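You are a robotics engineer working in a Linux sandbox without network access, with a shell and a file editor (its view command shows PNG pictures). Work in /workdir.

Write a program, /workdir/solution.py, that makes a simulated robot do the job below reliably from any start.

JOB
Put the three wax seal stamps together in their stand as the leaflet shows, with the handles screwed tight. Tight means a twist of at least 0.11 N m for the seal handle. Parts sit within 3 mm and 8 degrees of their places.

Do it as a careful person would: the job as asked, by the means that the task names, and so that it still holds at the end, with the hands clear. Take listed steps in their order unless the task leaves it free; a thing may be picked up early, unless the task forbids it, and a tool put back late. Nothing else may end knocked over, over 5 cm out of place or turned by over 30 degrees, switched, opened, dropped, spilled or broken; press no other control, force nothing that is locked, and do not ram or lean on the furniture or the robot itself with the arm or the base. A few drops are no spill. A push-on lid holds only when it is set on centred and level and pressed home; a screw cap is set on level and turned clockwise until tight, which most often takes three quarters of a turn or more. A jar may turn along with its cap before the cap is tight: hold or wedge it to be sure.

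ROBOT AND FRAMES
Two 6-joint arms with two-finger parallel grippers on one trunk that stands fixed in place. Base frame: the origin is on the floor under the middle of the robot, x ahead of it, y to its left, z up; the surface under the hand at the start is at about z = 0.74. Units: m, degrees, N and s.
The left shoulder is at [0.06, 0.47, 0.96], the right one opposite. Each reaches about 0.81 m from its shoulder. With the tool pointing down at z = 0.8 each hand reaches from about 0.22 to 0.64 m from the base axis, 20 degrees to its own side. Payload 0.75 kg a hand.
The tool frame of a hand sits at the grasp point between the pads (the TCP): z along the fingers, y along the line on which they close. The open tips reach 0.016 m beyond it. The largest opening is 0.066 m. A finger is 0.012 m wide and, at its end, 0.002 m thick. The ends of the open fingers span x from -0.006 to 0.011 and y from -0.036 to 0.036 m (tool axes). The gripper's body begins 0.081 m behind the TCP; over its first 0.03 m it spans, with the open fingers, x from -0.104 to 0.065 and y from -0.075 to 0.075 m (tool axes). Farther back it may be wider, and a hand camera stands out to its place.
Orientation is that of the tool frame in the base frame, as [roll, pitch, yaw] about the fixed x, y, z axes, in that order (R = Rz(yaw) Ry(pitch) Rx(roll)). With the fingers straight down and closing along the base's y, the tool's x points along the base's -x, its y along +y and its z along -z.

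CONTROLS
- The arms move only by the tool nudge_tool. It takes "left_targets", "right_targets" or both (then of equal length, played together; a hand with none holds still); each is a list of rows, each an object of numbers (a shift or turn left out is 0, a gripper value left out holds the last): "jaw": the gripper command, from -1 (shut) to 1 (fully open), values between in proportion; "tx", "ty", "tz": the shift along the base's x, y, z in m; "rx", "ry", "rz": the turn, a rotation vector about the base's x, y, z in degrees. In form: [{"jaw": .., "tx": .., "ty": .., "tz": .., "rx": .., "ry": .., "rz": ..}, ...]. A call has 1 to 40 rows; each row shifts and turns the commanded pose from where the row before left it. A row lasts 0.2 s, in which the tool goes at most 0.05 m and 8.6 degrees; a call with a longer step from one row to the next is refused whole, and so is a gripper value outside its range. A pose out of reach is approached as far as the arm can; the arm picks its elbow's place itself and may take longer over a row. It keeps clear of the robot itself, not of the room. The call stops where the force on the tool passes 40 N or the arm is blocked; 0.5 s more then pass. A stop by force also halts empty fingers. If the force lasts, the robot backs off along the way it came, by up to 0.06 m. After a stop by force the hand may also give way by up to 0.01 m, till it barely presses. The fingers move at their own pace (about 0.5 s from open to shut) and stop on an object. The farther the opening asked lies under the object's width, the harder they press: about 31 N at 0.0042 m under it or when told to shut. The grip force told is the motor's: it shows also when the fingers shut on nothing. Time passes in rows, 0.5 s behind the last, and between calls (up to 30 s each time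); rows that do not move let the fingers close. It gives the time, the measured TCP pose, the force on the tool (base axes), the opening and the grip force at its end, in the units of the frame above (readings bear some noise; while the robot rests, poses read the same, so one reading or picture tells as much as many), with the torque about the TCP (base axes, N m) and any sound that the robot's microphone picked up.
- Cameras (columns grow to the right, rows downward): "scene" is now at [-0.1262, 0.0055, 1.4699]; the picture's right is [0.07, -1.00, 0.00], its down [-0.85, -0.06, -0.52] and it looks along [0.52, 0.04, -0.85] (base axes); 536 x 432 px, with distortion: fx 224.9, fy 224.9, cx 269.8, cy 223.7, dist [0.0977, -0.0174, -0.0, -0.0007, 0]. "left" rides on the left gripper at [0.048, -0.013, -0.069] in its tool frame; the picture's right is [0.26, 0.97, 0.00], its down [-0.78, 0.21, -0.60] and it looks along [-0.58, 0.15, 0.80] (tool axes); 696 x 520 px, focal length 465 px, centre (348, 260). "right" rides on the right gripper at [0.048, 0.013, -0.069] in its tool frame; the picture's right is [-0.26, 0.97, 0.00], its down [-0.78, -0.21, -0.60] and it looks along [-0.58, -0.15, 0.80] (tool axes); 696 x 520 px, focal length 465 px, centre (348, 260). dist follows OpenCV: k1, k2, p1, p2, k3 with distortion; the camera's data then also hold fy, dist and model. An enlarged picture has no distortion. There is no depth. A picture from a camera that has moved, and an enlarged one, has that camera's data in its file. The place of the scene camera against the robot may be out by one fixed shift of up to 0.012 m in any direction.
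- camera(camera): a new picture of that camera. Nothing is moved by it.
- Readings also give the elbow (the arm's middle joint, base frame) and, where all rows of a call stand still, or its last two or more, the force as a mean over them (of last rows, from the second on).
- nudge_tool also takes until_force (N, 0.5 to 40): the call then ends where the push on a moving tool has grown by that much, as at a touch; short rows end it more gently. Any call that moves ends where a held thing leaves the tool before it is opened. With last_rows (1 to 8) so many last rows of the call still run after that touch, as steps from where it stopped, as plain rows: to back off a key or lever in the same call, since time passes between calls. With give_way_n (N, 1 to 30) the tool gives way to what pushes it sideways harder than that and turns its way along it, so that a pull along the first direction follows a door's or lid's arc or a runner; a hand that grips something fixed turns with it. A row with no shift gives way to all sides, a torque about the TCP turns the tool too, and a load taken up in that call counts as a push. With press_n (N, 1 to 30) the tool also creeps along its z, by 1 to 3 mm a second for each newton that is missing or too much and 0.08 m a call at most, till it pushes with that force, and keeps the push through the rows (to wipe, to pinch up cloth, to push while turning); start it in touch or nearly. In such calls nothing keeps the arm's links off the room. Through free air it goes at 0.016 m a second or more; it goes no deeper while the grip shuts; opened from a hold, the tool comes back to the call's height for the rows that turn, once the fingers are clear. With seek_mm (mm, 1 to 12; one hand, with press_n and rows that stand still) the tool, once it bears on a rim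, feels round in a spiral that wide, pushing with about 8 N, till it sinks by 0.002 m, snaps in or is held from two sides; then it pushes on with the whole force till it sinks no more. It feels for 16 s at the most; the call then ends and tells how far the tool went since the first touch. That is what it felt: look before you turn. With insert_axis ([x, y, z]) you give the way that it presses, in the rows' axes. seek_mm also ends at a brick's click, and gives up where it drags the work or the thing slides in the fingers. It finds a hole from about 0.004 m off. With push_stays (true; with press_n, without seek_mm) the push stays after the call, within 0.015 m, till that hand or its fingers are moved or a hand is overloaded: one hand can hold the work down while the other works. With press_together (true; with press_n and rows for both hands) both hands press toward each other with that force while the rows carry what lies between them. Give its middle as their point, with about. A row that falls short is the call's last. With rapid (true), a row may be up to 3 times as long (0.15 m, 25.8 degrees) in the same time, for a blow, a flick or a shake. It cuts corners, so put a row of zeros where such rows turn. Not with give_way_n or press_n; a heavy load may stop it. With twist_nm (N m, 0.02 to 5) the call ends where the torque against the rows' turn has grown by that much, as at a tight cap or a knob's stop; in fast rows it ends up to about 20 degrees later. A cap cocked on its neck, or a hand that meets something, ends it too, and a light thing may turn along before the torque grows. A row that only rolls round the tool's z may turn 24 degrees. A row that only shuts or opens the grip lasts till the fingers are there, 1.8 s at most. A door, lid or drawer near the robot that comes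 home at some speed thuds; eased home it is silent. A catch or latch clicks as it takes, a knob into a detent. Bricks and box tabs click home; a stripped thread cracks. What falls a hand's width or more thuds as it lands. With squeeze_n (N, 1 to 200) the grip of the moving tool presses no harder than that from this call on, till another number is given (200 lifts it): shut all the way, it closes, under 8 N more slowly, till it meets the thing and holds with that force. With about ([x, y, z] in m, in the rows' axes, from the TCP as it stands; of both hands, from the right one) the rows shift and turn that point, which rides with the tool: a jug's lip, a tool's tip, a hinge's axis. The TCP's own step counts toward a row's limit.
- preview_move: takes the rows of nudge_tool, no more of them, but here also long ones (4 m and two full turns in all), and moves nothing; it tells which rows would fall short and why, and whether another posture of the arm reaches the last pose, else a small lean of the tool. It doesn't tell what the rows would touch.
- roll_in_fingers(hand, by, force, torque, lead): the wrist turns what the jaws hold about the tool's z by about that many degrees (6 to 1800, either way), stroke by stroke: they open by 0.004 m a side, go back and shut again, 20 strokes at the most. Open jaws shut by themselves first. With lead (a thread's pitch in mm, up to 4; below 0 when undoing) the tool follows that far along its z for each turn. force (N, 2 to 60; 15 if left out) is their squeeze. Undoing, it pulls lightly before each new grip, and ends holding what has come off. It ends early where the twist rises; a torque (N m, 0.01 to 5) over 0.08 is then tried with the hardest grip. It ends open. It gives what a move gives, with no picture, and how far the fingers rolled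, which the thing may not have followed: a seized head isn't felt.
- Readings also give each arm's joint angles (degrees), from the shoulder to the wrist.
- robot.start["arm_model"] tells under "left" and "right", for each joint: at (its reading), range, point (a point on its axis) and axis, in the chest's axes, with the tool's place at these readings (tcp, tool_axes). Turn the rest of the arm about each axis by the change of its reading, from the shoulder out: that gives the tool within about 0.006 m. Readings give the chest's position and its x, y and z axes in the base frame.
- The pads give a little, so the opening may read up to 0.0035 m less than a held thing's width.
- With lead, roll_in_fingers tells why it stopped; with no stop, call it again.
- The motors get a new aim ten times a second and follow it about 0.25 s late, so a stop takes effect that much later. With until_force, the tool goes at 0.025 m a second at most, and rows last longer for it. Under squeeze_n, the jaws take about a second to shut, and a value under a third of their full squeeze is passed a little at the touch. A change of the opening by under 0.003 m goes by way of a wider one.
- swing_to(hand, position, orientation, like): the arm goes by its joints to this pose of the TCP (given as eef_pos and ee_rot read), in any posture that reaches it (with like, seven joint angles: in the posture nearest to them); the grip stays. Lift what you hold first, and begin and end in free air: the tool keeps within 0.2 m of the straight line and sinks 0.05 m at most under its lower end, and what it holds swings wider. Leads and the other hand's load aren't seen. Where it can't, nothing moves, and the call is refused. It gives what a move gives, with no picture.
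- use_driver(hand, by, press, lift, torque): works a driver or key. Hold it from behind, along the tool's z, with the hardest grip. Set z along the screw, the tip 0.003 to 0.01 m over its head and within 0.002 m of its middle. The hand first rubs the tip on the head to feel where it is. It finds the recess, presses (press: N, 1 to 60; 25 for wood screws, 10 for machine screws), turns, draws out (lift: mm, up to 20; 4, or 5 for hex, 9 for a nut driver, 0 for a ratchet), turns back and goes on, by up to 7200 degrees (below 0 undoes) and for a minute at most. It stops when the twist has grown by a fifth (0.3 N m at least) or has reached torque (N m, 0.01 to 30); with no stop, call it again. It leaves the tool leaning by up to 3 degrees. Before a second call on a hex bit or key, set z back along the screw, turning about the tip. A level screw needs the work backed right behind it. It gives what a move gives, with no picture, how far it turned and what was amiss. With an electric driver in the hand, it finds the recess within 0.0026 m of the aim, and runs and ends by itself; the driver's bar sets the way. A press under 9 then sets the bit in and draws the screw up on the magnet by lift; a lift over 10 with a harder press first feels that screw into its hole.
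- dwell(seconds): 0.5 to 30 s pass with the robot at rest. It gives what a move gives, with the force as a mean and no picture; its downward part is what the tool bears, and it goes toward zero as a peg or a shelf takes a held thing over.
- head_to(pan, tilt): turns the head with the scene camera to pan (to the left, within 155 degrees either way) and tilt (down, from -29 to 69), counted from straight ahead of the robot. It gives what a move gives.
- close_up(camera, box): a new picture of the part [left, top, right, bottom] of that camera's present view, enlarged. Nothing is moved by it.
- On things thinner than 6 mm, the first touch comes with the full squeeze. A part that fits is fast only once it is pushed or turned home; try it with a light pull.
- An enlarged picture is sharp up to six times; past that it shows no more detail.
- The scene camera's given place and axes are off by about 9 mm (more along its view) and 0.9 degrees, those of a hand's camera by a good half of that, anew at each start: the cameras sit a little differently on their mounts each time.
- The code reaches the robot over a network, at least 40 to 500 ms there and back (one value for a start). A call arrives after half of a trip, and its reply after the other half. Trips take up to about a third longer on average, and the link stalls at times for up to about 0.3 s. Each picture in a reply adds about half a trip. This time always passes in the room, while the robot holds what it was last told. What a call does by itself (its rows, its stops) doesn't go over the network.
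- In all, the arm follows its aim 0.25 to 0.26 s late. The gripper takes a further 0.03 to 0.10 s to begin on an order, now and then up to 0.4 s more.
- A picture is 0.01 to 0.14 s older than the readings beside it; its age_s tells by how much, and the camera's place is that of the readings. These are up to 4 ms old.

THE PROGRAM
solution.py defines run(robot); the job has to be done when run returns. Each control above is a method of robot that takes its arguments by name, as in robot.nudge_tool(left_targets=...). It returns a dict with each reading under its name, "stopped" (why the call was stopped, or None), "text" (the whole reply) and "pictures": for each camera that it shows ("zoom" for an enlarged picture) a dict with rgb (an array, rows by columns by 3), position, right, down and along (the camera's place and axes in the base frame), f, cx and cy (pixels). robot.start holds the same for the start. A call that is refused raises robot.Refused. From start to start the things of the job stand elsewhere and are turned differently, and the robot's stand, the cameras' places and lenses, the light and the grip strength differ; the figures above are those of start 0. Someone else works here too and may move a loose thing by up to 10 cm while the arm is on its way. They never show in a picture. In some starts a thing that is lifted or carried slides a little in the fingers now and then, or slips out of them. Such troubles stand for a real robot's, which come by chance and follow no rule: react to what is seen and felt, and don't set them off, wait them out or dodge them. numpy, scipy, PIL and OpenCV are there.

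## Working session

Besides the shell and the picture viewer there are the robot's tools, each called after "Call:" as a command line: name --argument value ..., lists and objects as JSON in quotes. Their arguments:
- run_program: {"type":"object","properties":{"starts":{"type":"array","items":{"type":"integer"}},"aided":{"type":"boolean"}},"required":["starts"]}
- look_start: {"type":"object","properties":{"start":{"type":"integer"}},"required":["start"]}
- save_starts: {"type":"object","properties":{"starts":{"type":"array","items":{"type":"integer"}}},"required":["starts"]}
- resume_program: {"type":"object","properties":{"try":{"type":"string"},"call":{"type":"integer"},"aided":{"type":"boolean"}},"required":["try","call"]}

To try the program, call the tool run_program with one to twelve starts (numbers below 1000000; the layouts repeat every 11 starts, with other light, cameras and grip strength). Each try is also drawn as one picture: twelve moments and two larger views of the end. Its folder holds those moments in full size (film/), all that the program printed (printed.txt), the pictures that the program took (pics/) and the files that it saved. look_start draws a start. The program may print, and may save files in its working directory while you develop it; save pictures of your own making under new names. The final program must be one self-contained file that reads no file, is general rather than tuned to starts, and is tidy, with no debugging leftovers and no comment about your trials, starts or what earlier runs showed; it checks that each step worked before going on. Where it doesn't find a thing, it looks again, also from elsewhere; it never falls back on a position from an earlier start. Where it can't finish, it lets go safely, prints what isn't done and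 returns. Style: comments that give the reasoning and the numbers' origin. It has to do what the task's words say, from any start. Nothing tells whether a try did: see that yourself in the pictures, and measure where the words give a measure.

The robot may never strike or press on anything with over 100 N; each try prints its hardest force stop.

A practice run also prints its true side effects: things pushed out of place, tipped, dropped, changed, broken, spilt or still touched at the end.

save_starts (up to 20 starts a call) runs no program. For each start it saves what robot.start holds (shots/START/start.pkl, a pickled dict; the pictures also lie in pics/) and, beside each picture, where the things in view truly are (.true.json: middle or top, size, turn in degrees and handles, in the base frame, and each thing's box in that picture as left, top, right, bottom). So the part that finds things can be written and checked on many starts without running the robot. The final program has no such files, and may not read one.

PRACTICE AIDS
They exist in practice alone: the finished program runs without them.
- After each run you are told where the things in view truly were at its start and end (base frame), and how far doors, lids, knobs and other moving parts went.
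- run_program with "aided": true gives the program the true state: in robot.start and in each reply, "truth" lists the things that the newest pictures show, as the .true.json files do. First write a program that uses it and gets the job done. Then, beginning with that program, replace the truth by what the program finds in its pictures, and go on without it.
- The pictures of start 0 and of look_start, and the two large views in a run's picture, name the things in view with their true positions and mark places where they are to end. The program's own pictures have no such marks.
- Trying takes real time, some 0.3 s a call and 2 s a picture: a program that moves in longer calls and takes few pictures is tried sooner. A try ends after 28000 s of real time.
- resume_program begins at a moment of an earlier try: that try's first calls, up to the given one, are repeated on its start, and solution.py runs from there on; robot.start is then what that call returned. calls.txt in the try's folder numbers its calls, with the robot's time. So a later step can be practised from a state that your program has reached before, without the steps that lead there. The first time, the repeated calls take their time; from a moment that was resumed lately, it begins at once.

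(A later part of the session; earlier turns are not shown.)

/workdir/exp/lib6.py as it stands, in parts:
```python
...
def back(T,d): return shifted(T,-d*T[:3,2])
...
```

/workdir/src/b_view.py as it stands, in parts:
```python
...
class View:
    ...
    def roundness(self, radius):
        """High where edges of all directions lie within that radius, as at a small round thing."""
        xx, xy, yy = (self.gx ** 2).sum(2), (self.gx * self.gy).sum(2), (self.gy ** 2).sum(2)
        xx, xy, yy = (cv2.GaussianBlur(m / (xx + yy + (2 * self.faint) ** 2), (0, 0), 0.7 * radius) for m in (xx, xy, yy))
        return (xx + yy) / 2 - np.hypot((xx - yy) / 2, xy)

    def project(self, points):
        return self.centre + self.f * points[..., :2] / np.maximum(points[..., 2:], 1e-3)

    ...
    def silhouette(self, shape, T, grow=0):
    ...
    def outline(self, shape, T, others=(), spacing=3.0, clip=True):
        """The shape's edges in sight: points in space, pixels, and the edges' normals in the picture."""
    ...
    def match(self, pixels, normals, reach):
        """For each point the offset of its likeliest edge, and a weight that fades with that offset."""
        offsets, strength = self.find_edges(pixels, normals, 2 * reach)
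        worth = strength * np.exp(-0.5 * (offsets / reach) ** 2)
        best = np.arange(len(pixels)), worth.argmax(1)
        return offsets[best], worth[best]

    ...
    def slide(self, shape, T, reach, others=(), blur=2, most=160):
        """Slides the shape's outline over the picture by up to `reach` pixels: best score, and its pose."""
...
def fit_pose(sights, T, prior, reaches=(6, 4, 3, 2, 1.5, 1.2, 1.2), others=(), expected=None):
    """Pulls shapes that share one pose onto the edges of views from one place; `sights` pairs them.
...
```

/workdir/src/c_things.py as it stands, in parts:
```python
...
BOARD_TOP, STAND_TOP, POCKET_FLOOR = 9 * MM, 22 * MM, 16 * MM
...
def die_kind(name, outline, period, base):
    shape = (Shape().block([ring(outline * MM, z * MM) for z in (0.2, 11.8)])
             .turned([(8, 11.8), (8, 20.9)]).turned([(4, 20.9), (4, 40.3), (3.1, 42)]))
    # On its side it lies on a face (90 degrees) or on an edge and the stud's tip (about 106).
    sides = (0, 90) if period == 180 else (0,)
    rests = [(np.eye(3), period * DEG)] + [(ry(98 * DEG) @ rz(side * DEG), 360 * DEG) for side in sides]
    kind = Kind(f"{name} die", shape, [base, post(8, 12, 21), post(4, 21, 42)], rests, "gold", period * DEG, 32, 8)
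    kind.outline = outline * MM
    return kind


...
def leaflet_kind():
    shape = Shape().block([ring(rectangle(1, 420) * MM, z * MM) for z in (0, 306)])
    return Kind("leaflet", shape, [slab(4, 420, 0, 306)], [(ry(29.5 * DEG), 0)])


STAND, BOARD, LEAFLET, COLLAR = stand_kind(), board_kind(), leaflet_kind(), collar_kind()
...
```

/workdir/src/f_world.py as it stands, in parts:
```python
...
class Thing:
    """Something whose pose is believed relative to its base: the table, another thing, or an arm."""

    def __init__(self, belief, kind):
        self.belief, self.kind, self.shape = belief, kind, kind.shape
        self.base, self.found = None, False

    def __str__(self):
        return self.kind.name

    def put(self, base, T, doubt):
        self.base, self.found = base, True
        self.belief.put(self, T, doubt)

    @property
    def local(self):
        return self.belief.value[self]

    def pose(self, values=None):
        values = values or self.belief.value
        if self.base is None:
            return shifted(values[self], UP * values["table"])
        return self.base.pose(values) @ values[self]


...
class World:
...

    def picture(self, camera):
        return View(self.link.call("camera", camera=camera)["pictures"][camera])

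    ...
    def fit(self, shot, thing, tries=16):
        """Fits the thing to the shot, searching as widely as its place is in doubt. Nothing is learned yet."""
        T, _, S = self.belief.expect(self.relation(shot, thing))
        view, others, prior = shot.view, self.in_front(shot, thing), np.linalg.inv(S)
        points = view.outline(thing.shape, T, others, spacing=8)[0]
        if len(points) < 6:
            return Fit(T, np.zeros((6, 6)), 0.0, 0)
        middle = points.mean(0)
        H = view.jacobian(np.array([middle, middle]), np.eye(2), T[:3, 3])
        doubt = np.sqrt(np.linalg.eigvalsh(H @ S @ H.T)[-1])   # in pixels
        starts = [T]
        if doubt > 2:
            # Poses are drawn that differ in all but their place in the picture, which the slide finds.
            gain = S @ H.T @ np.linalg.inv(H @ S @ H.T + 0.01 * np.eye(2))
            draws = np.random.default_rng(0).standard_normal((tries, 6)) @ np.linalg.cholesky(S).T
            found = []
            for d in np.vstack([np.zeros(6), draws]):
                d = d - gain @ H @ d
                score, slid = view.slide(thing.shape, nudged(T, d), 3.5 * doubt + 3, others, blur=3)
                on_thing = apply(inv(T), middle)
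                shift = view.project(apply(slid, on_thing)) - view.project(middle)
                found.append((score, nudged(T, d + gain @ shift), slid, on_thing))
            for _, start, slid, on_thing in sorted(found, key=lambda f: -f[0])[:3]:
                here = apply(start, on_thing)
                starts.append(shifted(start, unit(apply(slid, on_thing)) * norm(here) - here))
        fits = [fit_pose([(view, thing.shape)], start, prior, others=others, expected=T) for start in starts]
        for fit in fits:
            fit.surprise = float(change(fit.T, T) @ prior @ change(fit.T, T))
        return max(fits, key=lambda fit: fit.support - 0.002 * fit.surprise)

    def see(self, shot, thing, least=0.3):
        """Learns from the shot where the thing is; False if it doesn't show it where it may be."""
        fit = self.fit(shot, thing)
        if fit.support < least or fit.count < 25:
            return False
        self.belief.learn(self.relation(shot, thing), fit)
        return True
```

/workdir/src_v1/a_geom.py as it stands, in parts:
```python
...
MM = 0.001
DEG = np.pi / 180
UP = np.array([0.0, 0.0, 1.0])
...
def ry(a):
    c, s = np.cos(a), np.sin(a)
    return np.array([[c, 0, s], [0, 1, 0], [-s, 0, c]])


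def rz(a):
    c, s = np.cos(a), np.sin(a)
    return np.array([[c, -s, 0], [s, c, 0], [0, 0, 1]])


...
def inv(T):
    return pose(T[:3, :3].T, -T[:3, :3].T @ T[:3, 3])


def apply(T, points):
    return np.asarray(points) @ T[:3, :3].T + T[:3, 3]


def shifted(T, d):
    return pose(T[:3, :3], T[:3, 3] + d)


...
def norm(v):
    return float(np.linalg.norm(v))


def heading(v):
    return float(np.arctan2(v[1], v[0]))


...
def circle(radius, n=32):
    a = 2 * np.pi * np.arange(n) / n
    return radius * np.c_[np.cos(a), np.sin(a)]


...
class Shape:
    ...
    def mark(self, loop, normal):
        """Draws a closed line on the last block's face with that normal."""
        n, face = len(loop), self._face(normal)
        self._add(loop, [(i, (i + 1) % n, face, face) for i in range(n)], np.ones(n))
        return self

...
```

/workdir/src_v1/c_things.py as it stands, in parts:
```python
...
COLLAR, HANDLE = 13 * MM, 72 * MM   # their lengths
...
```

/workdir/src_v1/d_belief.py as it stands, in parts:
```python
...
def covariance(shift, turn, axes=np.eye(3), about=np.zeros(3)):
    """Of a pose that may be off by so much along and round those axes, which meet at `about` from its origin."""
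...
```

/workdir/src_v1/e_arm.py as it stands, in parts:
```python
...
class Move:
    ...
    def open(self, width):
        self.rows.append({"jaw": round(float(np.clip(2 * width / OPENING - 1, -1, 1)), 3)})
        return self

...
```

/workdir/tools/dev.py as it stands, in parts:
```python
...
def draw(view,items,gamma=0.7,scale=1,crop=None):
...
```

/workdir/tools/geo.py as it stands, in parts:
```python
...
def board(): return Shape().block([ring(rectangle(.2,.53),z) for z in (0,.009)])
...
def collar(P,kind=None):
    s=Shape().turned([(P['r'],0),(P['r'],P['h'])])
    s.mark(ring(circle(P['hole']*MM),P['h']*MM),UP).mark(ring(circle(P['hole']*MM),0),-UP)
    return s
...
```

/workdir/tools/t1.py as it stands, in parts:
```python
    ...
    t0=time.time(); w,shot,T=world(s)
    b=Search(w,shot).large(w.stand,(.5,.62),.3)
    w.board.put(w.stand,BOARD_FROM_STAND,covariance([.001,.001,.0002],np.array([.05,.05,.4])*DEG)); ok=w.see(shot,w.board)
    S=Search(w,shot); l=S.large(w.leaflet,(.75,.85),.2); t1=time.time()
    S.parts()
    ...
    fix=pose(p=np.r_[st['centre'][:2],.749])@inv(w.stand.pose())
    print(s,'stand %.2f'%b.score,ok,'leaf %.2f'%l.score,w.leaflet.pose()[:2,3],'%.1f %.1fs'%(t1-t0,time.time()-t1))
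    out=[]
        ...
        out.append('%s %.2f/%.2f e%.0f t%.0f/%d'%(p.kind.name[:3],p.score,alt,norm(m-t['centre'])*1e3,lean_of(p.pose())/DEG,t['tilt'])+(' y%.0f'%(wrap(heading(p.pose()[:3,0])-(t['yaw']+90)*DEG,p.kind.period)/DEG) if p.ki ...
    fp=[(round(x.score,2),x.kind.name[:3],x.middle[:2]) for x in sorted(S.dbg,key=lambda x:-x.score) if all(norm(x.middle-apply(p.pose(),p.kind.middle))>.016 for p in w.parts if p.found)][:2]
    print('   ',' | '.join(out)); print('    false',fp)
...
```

View /workdir/pics/m.png

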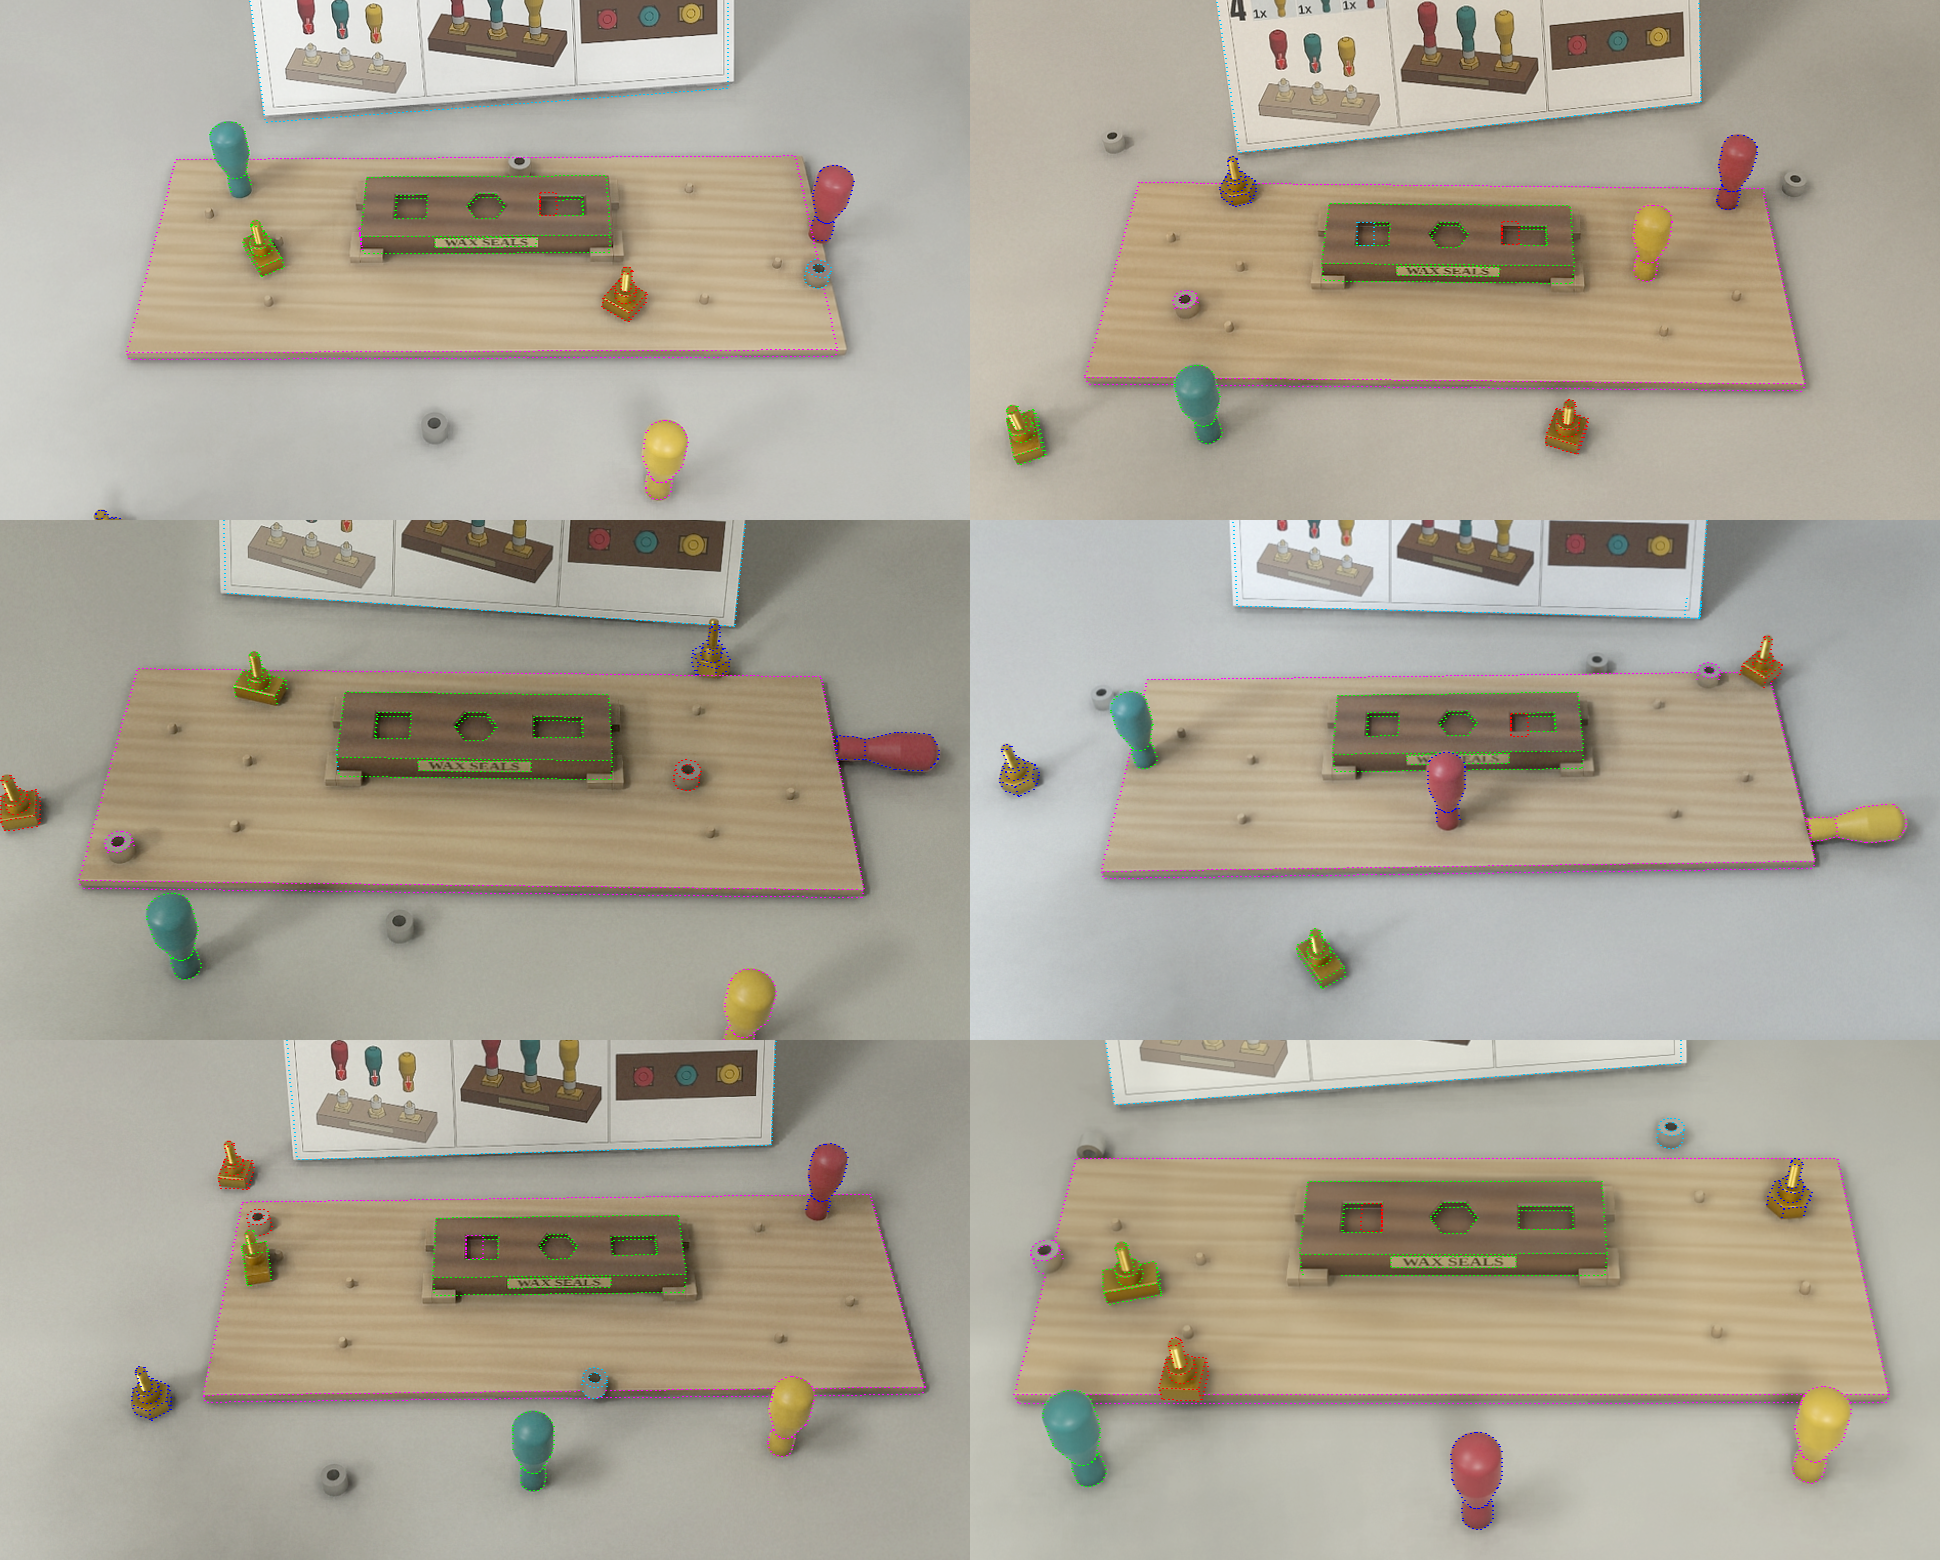

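```bash
cd /workdir; python3 - <<'E'
p='/workdir/src/c_things.py'; s=open(p).read()
s=s.replace('''    # On its side it lies on a face (90 degrees) or on an edge and the stud's tip (about 106).
    sides = (0, 90) if period == 180 else (0,)
    rests = [(np.eye(3), period * DEG)] + [(ry(98 * DEG) @ rz(side * DEG), 360 * DEG) for side in sides]
''','''    # It may stand, lean on an edge, or lie on a face (90 degrees) or on the stud's tip (about 106).
    ways = [(22, side) for side in range(0, period, min(45, period // 2))] + [(98, side) for side in range(0, period, 90)]
    rests = [(np.eye(3), period * DEG)] + [(ry(tilt * DEG) @ rz(side * DEG), 360 * DEG) for tilt, side in ways]
''')
open(p,'w').write(s)
p='/workdir/src/f_world.py'; s=open(p).read()
s=s.replace('''        if doubt > 2:
''','''        if doubt > 2 and tries:
''')
s=s.replace('''    def see(self, shot, thing, least=0.3):
        """Learns from the shot where the thing is; False if it doesn't show it where it may be."""
        fit = self.fit(shot, thing)
        if fit.support < least or fit.count < 25:''','''    def see(self, shot, thing, least=0.3, tries=16):
        """Learns from the shot where the thing is; False if it doesn't show it where it may be."""
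        fit = self.fit(shot, thing, tries)
        if fit.support < least or fit.count < 20:''')
open(p,'w').write(s)
E
cat > src/g_find.py <<'E'


# ---------------------------------------------------------------- finding things whose place is unknown

WORK_AREA = np.array([[0.22, -0.42], [0.78, 0.48]])   # the table, as far as the hands can work on it


def beyond(thing, point):
    """How far a point lies outside the stand or the board, seen from above; below 0 inside."""
    return float((np.abs(apply(inv(thing.pose()), point)[:2]) - thing.kind.solids[0, 3:5]).max())


def peaks(image, radius, least, most):
    """Pixels of the highest local maxima."""
    v, u = np.nonzero((image >= cv2.dilate(image, np.ones((2 * radius + 1,) * 2))) & (image > least))
    found = []
    for k in np.argsort(-image[v, u]):
        if len(found) < most and all(np.hypot(u[k] - a, v[k] - b) > radius for a, b in found):
            found.append((u[k], v[k]))
    return np.array(found, float)


class Sighting:
    """A way to explain a patch of a picture: a kind of thing in a pose, standing level or not."""

    def __init__(self, kind, T, level, score):
        self.kind, self.T, self.level, self.score = kind, T, level, score
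        self.middle = apply(T, kind.middle)


class Search:
    """Goes through one shot for things, trying each in every way that it may rest."""

    def __init__(self, world, shot):
        self.world, self.shot, self.view = world, shot, shot.view
        self.tints = {name: self.view.tint(name) for name in ("red", "teal", "gold")}
        self.take_stock()

    def take_stock(self):
        """Notes where the camera is, and what the known things account for in the picture."""
        world, view = self.world, self.view
        self.camera, self.table = self.shot.camera(world.belief.value), world.table
        self.back = inv(self.camera)
        self.known = {thing: (thing.shape, self.back @ thing.pose()) for thing in world.things}
        self.explained = np.zeros_like(view.free)
        for shape, T in self.known.values():
            for u, v in view.outline(shape, T, spacing=1.5)[1].round().astype(int).tolist():
                cv2.circle(self.explained, (u, v), 2, 1, -1)

    def on_level(self, pixel, z):
        ray = np.concatenate([(pixel - self.view.centre) / self.view.f, np.ones_like(pixel[..., :1])], -1)
        ray = ray @ self.camera[:3, :3].T
        return self.camera[:3, 3] + ray * (z - self.camera[2, 3]) / np.minimum(ray[..., 2:], -1e-3)

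    def rested(self, kind, rest, pixel):
        """The resting pose moved to where its middle shows at that pixel, on whatever surface is there."""
        height = apply(rest, kind.middle)[2]
        level = self.table + (BOARD_TOP if kind is STAND else 0)
        if kind.width:
            for thing, top in ((self.world.board, BOARD_TOP), (self.world.stand, BOARD_TOP + STAND_TOP)):
                # On top its middle can't overhang, and below it can't reach into the edge.
                on, below = (beyond(thing, self.on_level(pixel, z + height)) for z in (self.table + top, level))
                if on < 0 or on < 9 * MM - below:
                    level = self.table + top
        return shifted(rest, np.r_[self.on_level(pixel, level + height)[:2], level])

    def doubt(self, kind, T, level, shift):
        tilt = 0.3 * DEG if level else 8 * DEG
        sure = level and not (kind.width and abs(beyond(self.world.board, T[:3, 3])) < 12 * MM)
        return covariance([shift, shift, 0.3 * MM if sure else 4 * MM], [tilt, tilt, 15 * DEG], about=T[:3, :3] @ kind.middle)

    def fitted(self, kind, T, level):
        view, turn = self.view, np.kron(np.eye(2), self.back[:3, :3])
        others = [known for thing, known in self.known.items() if thing is not self.world.leaflet
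                  and (not thing.kind.width or norm(thing.pose()[:3, 3] - T[:3, 3]) < 0.15)]
        prior = np.linalg.inv(turn @ self.doubt(kind, T, level, 20 * MM) @ turn.T)
        T = fit_pose([(view, kind.shape)], self.back @ T, prior, (4, 3, 2, 1.5, 1.2), others).T
        # Only edges that nothing else explains speak for it; the rest of its outline counts as chance.
        whole = len(view.outline(kind.shape, T, clip=bool(not kind.width))[1])
        _, pixels, normals = view.outline(kind.shape, T, others)
        own = self.explained[tuple(pixels.round().astype(int).T[::-1])] == 0
        score = 0.0
        if own.sum() >= 10:
            score = (view.match(pixels[own], normals[own], 1.2)[1].sum() + 0.2 * (whole - own.sum())) / whole
        if kind.width and score:
            inside, edge, around = (view.silhouette(kind.shape, T, grow) for grow in (0, 2, 5))
            if kind.tint:   # it has to fill its colour's patch
                score *= self.tints[kind.tint][inside].mean() * (1 - self.tints[kind.tint][around & ~edge].mean())
            else:
                score *= 1 - sum(tint[inside].mean() for tint in self.tints.values())
        return Sighting(kind, self.camera @ T, level, score * (1 if level else 0.85))

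    def sightings(self, kind, pixel, reach, yaws=None):
        """The best few poses of such a thing within `reach` pixels of that one."""
        found = []
        for number, (rest, repeat) in enumerate(kind.rests):
            slid = []
            for yaw in np.arange(0, max(repeat - DEG, DEG), 15 * DEG) if yaws is None else yaws:
                turned = pose(rz(yaw)) @ rest
                score, T = self.view.slide(kind.shape, self.back @ self.rested(kind, turned, pixel), reach)
                slid.append((score, turned, self.view.project(apply(T, kind.middle))))
            for score, turned, at in sorted(slid, key=lambda s: -s[0])[:2]:
                if score > 0.3:
                    found.append(self.fitted(kind, self.rested(kind, turned, at), number == 0))
        return found

    def accept(self, thing, sighting):
        T = sighting.T
        if sighting.level:   # the fit has given a little where nothing can
            rest = pose(rz(heading(T[:3, 0]))) @ thing.kind.rests[0][0]
            T = self.rested(thing.kind, rest, self.view.project(apply(self.back, sighting.middle)))
        thing.put(None, shifted(T, -UP * self.table), self.doubt(thing.kind, T, sighting.level, 0.05))
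        thing.found = self.world.see(self.shot, thing, least=0.2, tries=0)
        self.take_stock()

    def large(self, thing, xs):
        """Looks for the stand or the leaflet, which face the robot."""
        height = apply(thing.kind.rests[0][0], thing.kind.middle)[2]
        sightings = []
        for x, y in itertools.product(xs, (-0.15, 0, 0.15)):
            pixel = self.view.project(apply(self.back, (x, y, self.table + height)))
            sightings += self.sightings(thing.kind, pixel, 120, np.arange(-24, 25, 2) * DEG)
        best = max(sightings, key=lambda s: s.score, default=None)
        if best and best.score > 0.35:
            self.accept(thing, best)

    def open_ground(self):
        """The pixels where a lost part may show: over the work area, and not on a known part or the leaflet."""
        pixels = np.dstack(np.meshgrid(np.arange(self.view.width), np.arange(self.view.height))).astype(np.float32)
        places = self.on_level(pixels, self.table + 0.02)[..., :2]
        ground = ((places > WORK_AREA[0]) & (places < WORK_AREA[1])).all(2) & (self.view.free > 0)
        for thing, known in self.known.items():
            if thing.kind.width or thing is self.world.leaflet:
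                ground &= ~self.view.silhouette(*known)
        return ground

    def parts(self):
        """Looks for the parts whose place is unknown; the coloured ones first, as they may hide a collar."""
        distance = norm(self.on_level(self.view.centre, self.table) - self.camera[:3, 3])
        radius = int(np.clip(9 * MM * self.view.f / distance, 8, 40))   # a collar's, in pixels
        for tint in ("red", "teal", "gold", None):
            lost = [part for part in self.world.parts if not part.found and part.kind.tint == tint]
            if not lost:
                continue
            if tint:
                seeds = peaks(cv2.GaussianBlur(self.tints[tint], (0, 0), radius) * self.open_ground(), 2 * radius, 0.3, 8)
            else:
                seeds = peaks(self.view.roundness(radius) * self.open_ground(), radius, 0.02, 40)
            sightings = [sighting for kind in dict.fromkeys(part.kind for part in lost) for seed in seeds
                         for sighting in self.sightings(kind, seed, 2.5 * radius if tint else radius)]
            self.dbg = getattr(self, "dbg", []) + sightings
            for sighting in sorted(sightings, key=lambda s: -s.score):
                part = next((part for part in lost if part.kind is sighting.kind and not part.found), None)
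                taken = any(other.found and norm(apply(other.pose(), other.kind.middle) - sighting.middle) < 16 * MM
                            for other in self.world.parts)
                if part and not taken and sighting.score > 0.2:
                    part.score = sighting.score
                    self.accept(part, sighting)
E
python3 - <<'E'
p='/workdir/src/f_world.py'; s=open(p).read()
s=s.replace('''    def picture(self, camera):''','''    @property
    def table(self):
        return float(self.belief.value["table"][0])

    def picture(self, camera):''')
open(p,'w').write(s)
p='/workdir/tools/t1.py'; s=open(p).read()
s=s.replace("b=Search(w,shot).large(w.stand,(.5,.62),.3)","S=Search(w,shot); S.large(w.stand,(.5,.62))").replace("S=Search(w,shot); l=S.large(w.leaflet,(.75,.85),.2)","S.take_stock(); S.large(w.leaflet,(.75,.85))").replace("'stand %.2f'%b.score,ok,'leaf %.2f'%l.score,","ok,")
s=s.replace("(round(x.score,2),","(round(float(x.score),2),").replace(">.016 for p in w.parts if p.found)",">.022 for p in w.parts if p.found)")
open(p,'w').write(s)
E
(python3 tools/t1.py 22 23 24 25 26 27 > /tmp/a.txt 2>&1 &  python3 tools/t1.py 28 29 30 31 32 > /tmp/b.txt 2>&1; wait); cat /tmp/a.txt /tmp/b.txt
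```

```text
22 True [0.67 0.01] 2.4 7.0s
    squ 0.38/0.29 e1 t0/0 y0 | hex 0.49/0.32 e5 t0/0 y1 | obl 0.44/0.26 e1 t0/0 y-1 | col 0.56/0.00 e2 t0/0 | col 0.50/0.00 e1 t0/0 | col 0.43/0.00 e2 t0/0 | red 0.58/0.00 e1 t0/0 | tea 0.60/0.00 e1 t0/0 | yel 0.59/0.11 e3 t0/0
    false [(0.49, 'tea', array([0.58, 0.24])), (0.49, 'tea', array([0.58, 0.24]))]
23 True [0.67 0.  ] 2.2 6.1s
    squ 0.45/0.31 e2 t0/0 y-0 | hex 0.44/0.30 e1 t0/0 y1 | obl 0.45/0.22 e3 t0/0 y0 | col 0.63/0.00 e1 t0/0 | col 0.55/0.00 e3 t0/0 | col 0.48/0.00 e1 t0/0 | red 0.66/0.00 e2 t0/0 | tea 0.58/0.00 e3 t0/0 | yel 0.67/0.11 e1 t0/0
    false [(0.49, 'yel', array([ 0.51, -0.14])), (0.46, 'red', array([ 0.6 , -0.22]))]
24 True [ 0.69 -0.01] 2.1 6.6s
    squ 0.50/0.36 e1 t0/0 y2 | hex 0.47/0.40 e1 t0/0 y-0 | obl 0.55/0.28 e1 t0/0 y-1 | col 0.74/0.00 e1 t0/0 | col 0.60/0.00 e1 t0/0 | col 0.55/0.00 e1 t0/0 | red 0.52/0.00 e1 t88/87 | tea 0.60/0.00 e1 t0/0 | yel 0.60/0.10 e1 t0/0
    false [(0.39, 'col', array([ 0.51, -0.11])), (0.38, 'col', array([0.53, 0.08]))]
25 True [ 0.74 -0.06] 1.9 7.6s
    squ 0.42/0.34 e1 t0/0 y-2 | hex 0.41/0.32 e1 t0/0 y-1 | obl 0.37/0.22 e2 t0/0 y-0 | col 0.67/0.00 e1 t0/0 | col 0.49/0.00 e1 t89/90 | col 0.44/0.00 e0 t0/0 | red 0.32/0.00 e5 t85/95 | tea 0.63/0.00 e0 t0/0 | yel 0.65/0.11 e1 t0/0
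    false [(0.48, 'tea', array([0.57, 0.28])), (0.48, 'tea', array([0.57, 0.28]))]
26 True [0.67 0.02] 2.5 7.5s
    squ 0.43/0.31 e1 t0/0 y1 | hex 0.29/0.28 e2 t28/25 y1 | obl 0.48/0.23 e2 t0/0 y-1 | col 0.63/0.00 e0 t0/0 | col 0.61/0.00 e0 t0/0 | col 0.59/0.00 e1 t0/0 | red 0.50/0.00 e5 t88/90 | tea 0.60/0.00 e2 t0/0 | yel 0.55/0.10 e4 t0/0
    false [(0.29, 'col', array([0.48, 0.11])), (0.28, 'col', array([ 0.48, -0.08]))]
27 True [0.7  0.01] 2.5 7.7s
    squ 0.29/0.27 e2 t0/0 y4 | hex 0.31/0.24 e1 t0/0 y3 | obl 0.35/0.20 e3 t0/0 y-0 | col 0.55/0.00 e2 t0/0 | col 0.44/0.00 e3 t0/0 | col 0.37/0.00 e120 t98/0 | red 0.41/0.00 e1 t0/0 | tea 0.56/0.00 e1 t0/0 | yel 0.48/0.10 e2 t83/83
    false [(0.46, 'tea', array([0.54, 0.28])), (0.37, 'col', array([ 0.56, -0.09]))]
28 True [ 0.67 -0.01] 2.6 7.7s
    squ 0.51/0.36 e1 t0/0 y3 | hex 0.44/0.27 e1 t0/0 y2 | obl 0.51/0.24 e0 t0/0 y1 | col 0.71/0.00 e1 t0/0 | col 0.70/0.00 e1 t0/0 | col 0.62/0.00 e1 t0/0 | red 0.66/0.00 e1 t0/0 | tea 0.67/0.00 e0 t0/0 | yel 0.61/0.09 e0 t0/0
    false [(0.48, 'red', array([ 0.59, -0.24])), (0.48, 'red', array([ 0.59, -0.24]))]
29 True [ 0.67 -0.01] 2.3 6.0s
    squ 0.41/0.33 e4 t0/0 y3 | hex 0.42/0.30 e2 t0/0 y2 | obl 0.50/0.23 e1 t0/0 y1 | col 0.61/0.00 e2 t0/0 | col 0.60/0.00 e2 t0/0 | col 0.55/0.00 e1 t0/0 | red 0.61/0.00 e1 t0/0 | tea 0.61/0.00 e3 t0/0 | yel 0.53/0.09 e3 t0/0
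    false [(0.45, 'red', array([ 0.62, -0.26])), (0.45, 'red', array([ 0.62, -0.26]))]
30 True [0.74 0.05] 2.2 6.5s
    squ 0.45/0.31 e1 t0/0 y-1 | hex 0.49/0.33 e1 t0/0 y0 | obl 0.42/0.25 e2 t0/0 y-2 | col 0.71/0.00 e1 t0/0 | col 0.59/0.00 e2 t0/0 | col 0.50/0.00 e211 t93/0 | red 0.59/0.00 e1 t0/0 | tea 0.60/0.00 e1 t0/0 | yel 0.64/0.10 e1 t0/0
    false [(0.5, 'yel', array([ 0.56, -0.17])), (0.43, 'col', array([0.66, 0.13]))]
31 True [0.68 0.06] 2.1 7.7s
    squ 0.40/0.31 e3 t0/0 y-0 | hex 0.44/0.37 e1 t0/0 y2 | obl 0.56/0.29 e1 t0/0 y0 | col 0.55/0.00 e3 t0/0 | col 0.53/0.00 e1 t0/0 | col 0.36/0.00 e138 t96/0 | red 0.64/0.00 e3 t0/0 | tea 0.56/0.00 e2 t0/0 | yel 0.57/0.11 e2 t0/0
    false [(0.34, 'col', array([0.61, 0.28])), (0.33, 'col', array([0.61, 0.28]))]
32 True [ 0.69 -0.09] 2.4 7.1s
    squ 0.40/0.27 e1 t0/0 y-1 | hex 0.35/0.33 e1 t0/0 y2 | obl 0.44/0.28 e1 t0/0 y-0 | col 0.70/0.00 e1 t0/0 | col 0.47/0.00 e0 t0/0 | col 0.47/0.00 e1 t89/90 | red 0.66/0.00 e1 t0/0 | tea 0.50/0.00 e2 t0/0 | yel 0.63/0.08 e1 t0/0
    false [(0.54, 'red', array([ 0.59, -0.3 ])), (0.54, 'red', array([ 0.59, -0.3 ]))]
```

```bash
cd /workdir; cat > tools/t2.py <<'E'
from t1 import *
import t1
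rows=[]
for s in map(int,sys.argv[2:]):
    w,shot,T=world(s); S=Search(w,shot); S.large(w.stand,(.5,.62))
    w.board.put(w.stand,BOARD_FROM_STAND,covariance([.001,.001,.0002],np.array([.05,.05,.4])*DEG)); ok=w.see(shot,w.board)
    S.take_stock(); S.large(w.leaflet,(.75,.85)); S.parts()
    c=[]; row=[]
    for x in sorted(S.dbg,key=lambda x:-x.score):
        if x.kind is COLLAR and all(norm(x.middle-y.middle)>.02 for y in c): c.append(x)
    v=shot.view
    for x in c[:7]:
        ins=v.silhouette(COLLAR.shape,S.back@x.T,-1); t=v.tone[ins]
        im=draw(v,[(COLLAR.shape,S.back@x.T)]); px=v.project(apply(S.back,x.middle))
        im=cv2.resize(cv2.getRectSubPix(im,(56,56),tuple(map(float,px))),(140,140),interpolation=cv2.INTER_NEAREST)
        cv2.putText(im,'%.2f %.2f %.2f'%(x.score,np.percentile(t[:,1],20),np.percentile(t[:,2],20)),(2,12),0,.42,(0,0,255),1); row.append(im)
    rows.append(np.hstack(row))
cv2.imwrite(sys.argv[1],np.vstack(rows)[...,::-1])
E
cd tools; (python3 t2.py /tmp/a.png 22 23 24 25 26 27 &  python3 t2.py /tmp/b.png 28 29 30 31 32 32; wait); cd ..; python3 -c "
import cv2,numpy as np; cv2.imwrite('pics/m.png',np.hstack([cv2.imread('/tmp/a.png'),cv2.imread('/tmp/b.png')]))"
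```

```text
(no output)
```

View /workdir/pics/m.png

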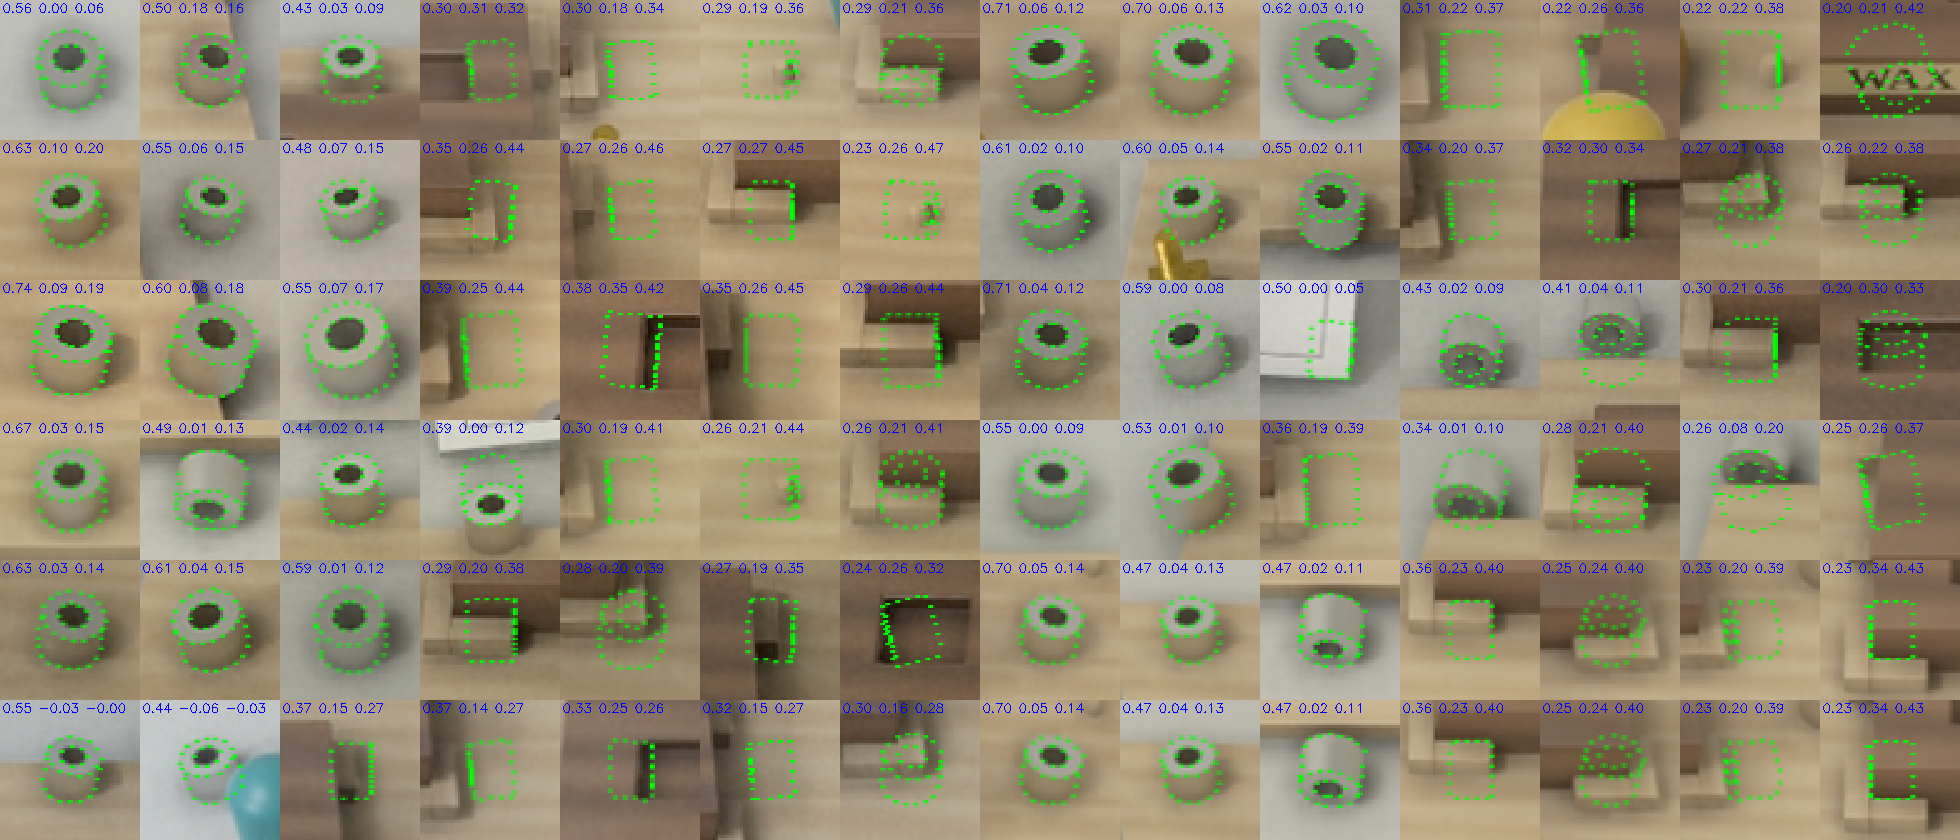

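```bash
cd /workdir; python3 - <<'E'
p='/workdir/src/c_things.py'; s=open(p).read()
s=s.replace('''for z in (0, 306)])
''','''for z in (0, 306)])
    frame = np.array([(-0.6, y, z) for y, z in ((202, 8), (-202, 8), (-202, 280), (202, 280))])
    shape.mark(frame * MM, np.array([-1, 0, 0]))
''')
open(p,'w').write(s)
p='/workdir/src/g_find.py'; s=open(p).read()
a=s.index("        # Only edges that nothing"); b=s.index("        return Sighting(kind, self.camera @ T")
s=s[:a]+'''        # Only edges that nothing else explains speak for it; the rest of its outline counts as chance.
        whole = view.outline(kind.shape, T, clip=not kind.width)[1]
        _, pixels, normals = view.outline(kind.shape, T, others)
        own = self.explained[tuple(pixels.round().astype(int).T[::-1])] == 0
        if own.sum() < 10:
            return Sighting(kind, self.camera @ T, level, 0.0)

        def share(points):   # lines that fall together, as on a rim seen edge on, count once
            return 1 / np.exp(-np.sum((points[:, None] - whole) ** 2, 2) / 6).sum(1).clip(1)

        strength = view.match(pixels[own], normals[own], 1.2)[1]
        score = 0.2 + (strength - 0.2) @ share(pixels[own]) / share(whole).sum()
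        if kind.width:
            inside, edge, around = (view.silhouette(kind.shape, T, grow) for grow in (0, 2, 5))
            if kind.tint:   # it has to fill its colour's patch
                score *= self.tints[kind.tint][inside].mean() * (1 - self.tints[kind.tint][around & ~edge].mean())
            else:           # steel mirrors wood on its sides, but its top is grey; wood lies 0.25 above that
                score *= np.clip((self.grey + 0.28 - np.percentile(view.tone[inside, 2], 20)) / 0.14, 0.3, 1)
                score *= 1 - sum(tint[inside].mean() for tint in self.tints.values())
'''+s[b:]
s=s.replace('''        self.take_stock()

    def take_stock''','''        self.grey = np.percentile(self.view.tone[::4, ::4, 2], 25)
        self.take_stock()

    def take_stock''',1)
open(p,'w').write(s)
E
cd tools; (python3 t2.py /tmp/a.png 22 23 24 25 26 27 &  python3 t2.py /tmp/b.png 28 29 30 31 32 32; wait); cd ..; python3 -c "
import cv2,numpy as np; cv2.imwrite('pics/m.png',np.hstack([cv2.imread('/tmp/a.png')[:,:700],cv2.imread('/tmp/b.png')[:,:700]]))"
```

```text
(no output)
```

View /workdir/pics/m.png

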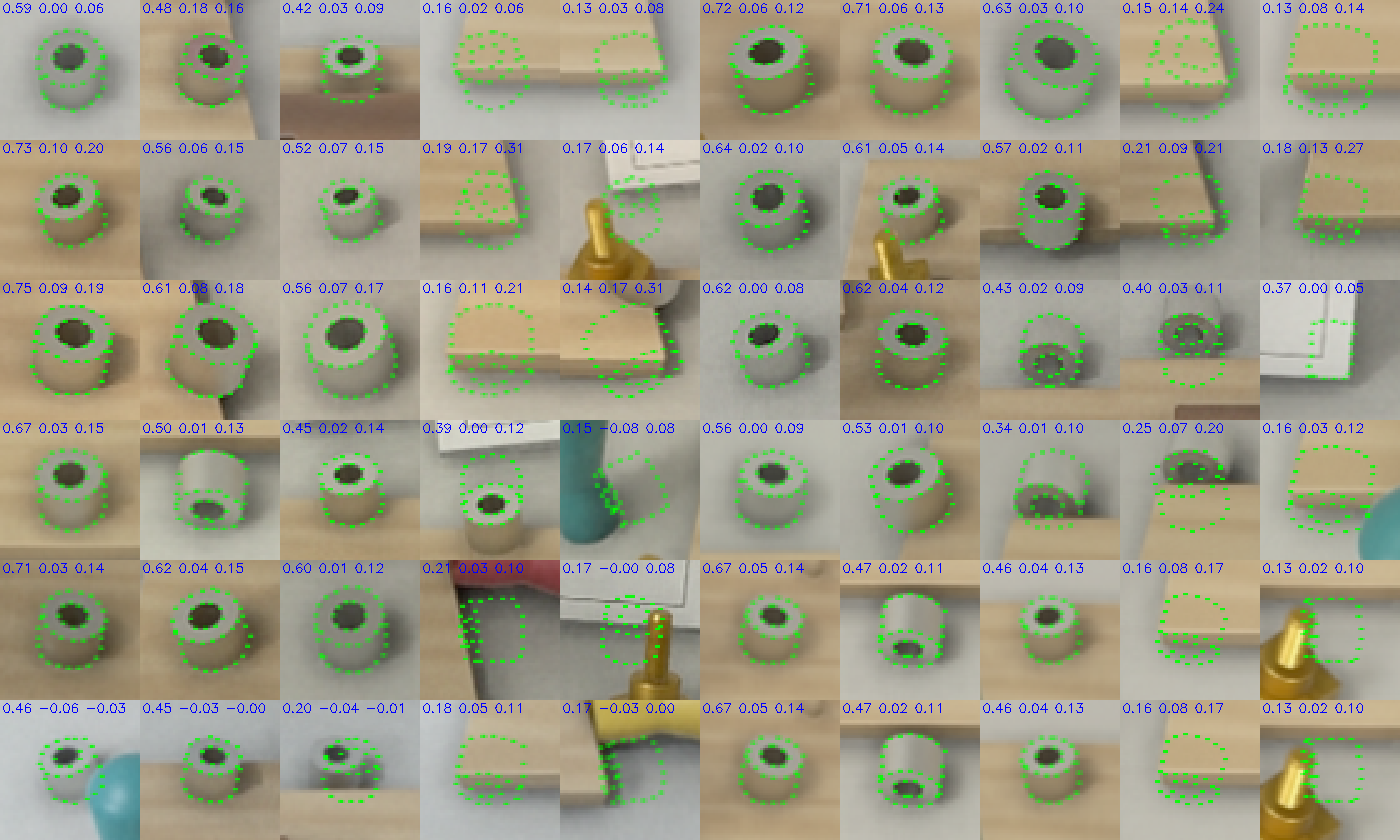

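```bash
cd /workdir; python3 - <<'E'
p='/workdir/src/g_find.py'; s=open(p).read()
a=s.index("            sightings = [sighting for kind"); 
s=s[:a]+'''            sightings = [sighting for kind in dict.fromkeys(part.kind for part in lost) for seed in seeds
                         for sighting in self.sightings(kind, seed, (2.5 if tint else 1.6) * radius)]
            self.dbg = getattr(self, "dbg", []) + sightings
            while sightings:
                best = sightings.pop(int(np.argmax([sighting.score for sighting in sightings])))
                part = next((part for part in lost if part.kind is best.kind and not part.found), None)
                if part and best.score > 0.2 and self.accept(part, best):
                    part.score = best.score
                    gaps = [norm(sighting.middle - best.middle) for sighting in sightings]
                    sightings = [s if gap > 45 * MM else self.fitted(s.kind, s.T, s.level)
                                 for s, gap in zip(sightings, gaps) if gap > 16 * MM]
'''
s=s.replace('''tries=0)
        self.take_stock()
''','''tries=0)
        self.take_stock()
        return thing.found
''')
open(p,'w').write(s)
E
(python3 tools/t1.py 22 23 24 25 26 27 > /tmp/a.txt 2>&1 &  python3 tools/t1.py 28 29 30 31 32 > /tmp/b.txt 2>&1; wait); cat /tmp/a.txt /tmp/b.txt | grep -v false;  python3 - <<'E'
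import cv2,numpy as np
ims=[cv2.imread(f'pics/det{s}.png')[0:330,450:1200] for s in (22,25,27,28,30,31)]
cv2.imwrite('pics/m.png',np.vstack([np.hstack(ims[i:i+2]) for i in (0,2,4)]))
E
```

```text
22 True [0.68 0.01] 3.5 8.9s
    squ 0.47/0.30 e1 t0/0 y0 | hex 0.49/0.32 e1 t0/0 y2 | obl 0.47/0.25 e1 t0/0 y-1 | col 0.59/0.00 e1 t0/0 | col 0.48/0.00 e1 t0/0 | col 0.42/0.00 e0 t0/0 | red 0.59/0.00 e2 t0/0 | tea 0.67/0.00 e0 t0/0 | yel 0.64/0.11 e1 t0/0
23 True [ 0.67 -0.  ] 3.2 8.3s
    squ 0.45/0.28 e1 t0/0 y-0 | hex 0.36/0.28 e1 t0/0 y1 | obl 0.44/0.20 e1 t0/0 y0 | col 0.73/0.00 e1 t0/0 | col 0.56/0.00 e1 t0/0 | col 0.52/0.00 e1 t0/0 | red 0.64/0.00 e1 t0/0 | tea 0.62/0.00 e1 t0/0 | yel 0.74/0.12 e1 t0/0
24 True [ 0.7  -0.01] 3.5 8.2s
    squ 0.53/0.36 e1 t0/0 y2 | hex 0.46/0.40 e1 t0/0 y-0 | obl 0.56/0.27 e1 t0/0 y-1 | col 0.75/0.00 e1 t0/0 | col 0.61/0.00 e1 t0/0 | col 0.56/0.00 e1 t0/0 | red 0.56/0.00 e1 t88/87 | tea 0.62/0.00 e2 t0/0 | yel 0.64/0.10 e1 t0/0
25 True [ 0.74 -0.06] 3.0 8.3s
    squ 0.44/0.35 e1 t0/0 y-1 | hex 0.42/0.33 e1 t0/0 y-1 | obl 0.37/0.22 e2 t0/0 y-0 | col 0.67/0.00 e1 t0/0 | col 0.49/0.00 e1 t89/90 | col 0.45/0.00 e0 t0/0 | red 0.29/0.00 e5 t85/95 | tea 0.68/0.00 e1 t0/0 | yel 0.69/0.11 e1 t0/0
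26 True [0.68 0.03] 3.1 6.9s
    squ 0.46/0.32 e1 t0/0 y1 | hex 0.31/0.29 e2 t28/25 y1 | obl 0.51/0.26 e1 t0/0 y-1 | col 0.71/0.00 e1 t0/0 | col 0.62/0.00 e0 t0/0 | col 0.60/0.00 e0 t0/0 | red 0.52/0.00 e4 t88/90 | tea 0.66/0.00 e1 t0/0 | yel 0.63/0.10 e1 t0/0
27 True [0.7  0.02] 2.3 5.9s
    squ 0.30/0.26 e1 t0/0 y4 | hex 0.32/0.25 e1 t0/0 y3 | obl 0.35/0.18 e1 t0/0 y0 | col 0.46/0.00 e0 t0/0 | col 0.45/0.00 e0 t0/0 | col 0.42/0.00 e1 t0/0 | red 0.51/0.00 e0 t0/0 | tea 0.62/0.00 e1 t0/0 | yel 0.50/0.10 e1 t83/83
28 True [ 0.67 -0.01] 4.1 9.9s
    squ 0.52/0.35 e1 t0/0 y3 | hex 0.45/0.27 e1 t0/0 y2 | obl 0.53/0.25 e1 t0/0 y1 | col 0.72/0.00 e1 t0/0 | col 0.70/0.00 e1 t0/0 | col 0.63/0.00 e1 t0/0 | red 0.71/0.00 e1 t0/0 | tea 0.70/0.00 e1 t0/0 | yel 0.67/0.09 e0 t0/0
29 True [ 0.67 -0.01] 3.2 8.2s
    squ 0.41/0.34 e5 t0/0 y4 | hex 0.42/0.28 e1 t0/0 y2 | obl 0.50/0.25 e2 t0/0 y1 | col 0.64/0.00 e2 t0/0 | col 0.61/0.00 e3 t0/0 | col 0.57/0.00 e1 t0/0 | red 0.68/0.00 e1 t0/0 | tea 0.65/0.00 e3 t0/0 | yel 0.57/0.10 e3 t0/0
30 True [0.73 0.06] 3.1 7.2s
    squ 0.45/0.30 e1 t0/0 y-1 | hex 0.50/0.33 e1 t0/0 y1 | obl 0.43/0.24 e1 t0/0 y-2 | col 0.62/0.00 e1 t0/0 | col 0.62/0.00 e1 t0/0 | col 0.43/0.00 e2 t91/90 | red 0.55/0.00 e0 t0/0 | tea 0.67/0.00 e1 t0/0 | yel 0.69/0.10 e1 t0/0
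31 True [0.69 0.06] 3.1 8.4s
    squ 0.41/0.31 e3 t0/0 y0 | hex 0.44/0.37 e0 t0/0 y2 | obl 0.56/0.29 e1 t0/0 y0 | col 0.56/0.00 e1 t0/0 | col 0.53/0.00 e1 t0/0 | col 0.34/0.00 e1 t89/90 | red 0.71/0.00 e1 t0/0 | tea 0.60/0.00 e1 t0/0 | yel 0.65/0.12 e1 t0/0
32 True [ 0.69 -0.1 ] 2.9 6.8s
    squ 0.42/0.26 e1 t0/0 y-1 | hex 0.35/0.32 e1 t0/0 y1 | obl 0.44/0.27 e1 t0/0 y0 | col 0.67/0.00 e1 t0/0 | col 0.47/0.00 e2 t89/90 | col 0.46/0.00 e0 t0/0 | red 0.67/0.00 e1 t0/0 | tea 0.56/0.00 e2 t0/0 | yel 0.66/0.07 e1 t0/0
```

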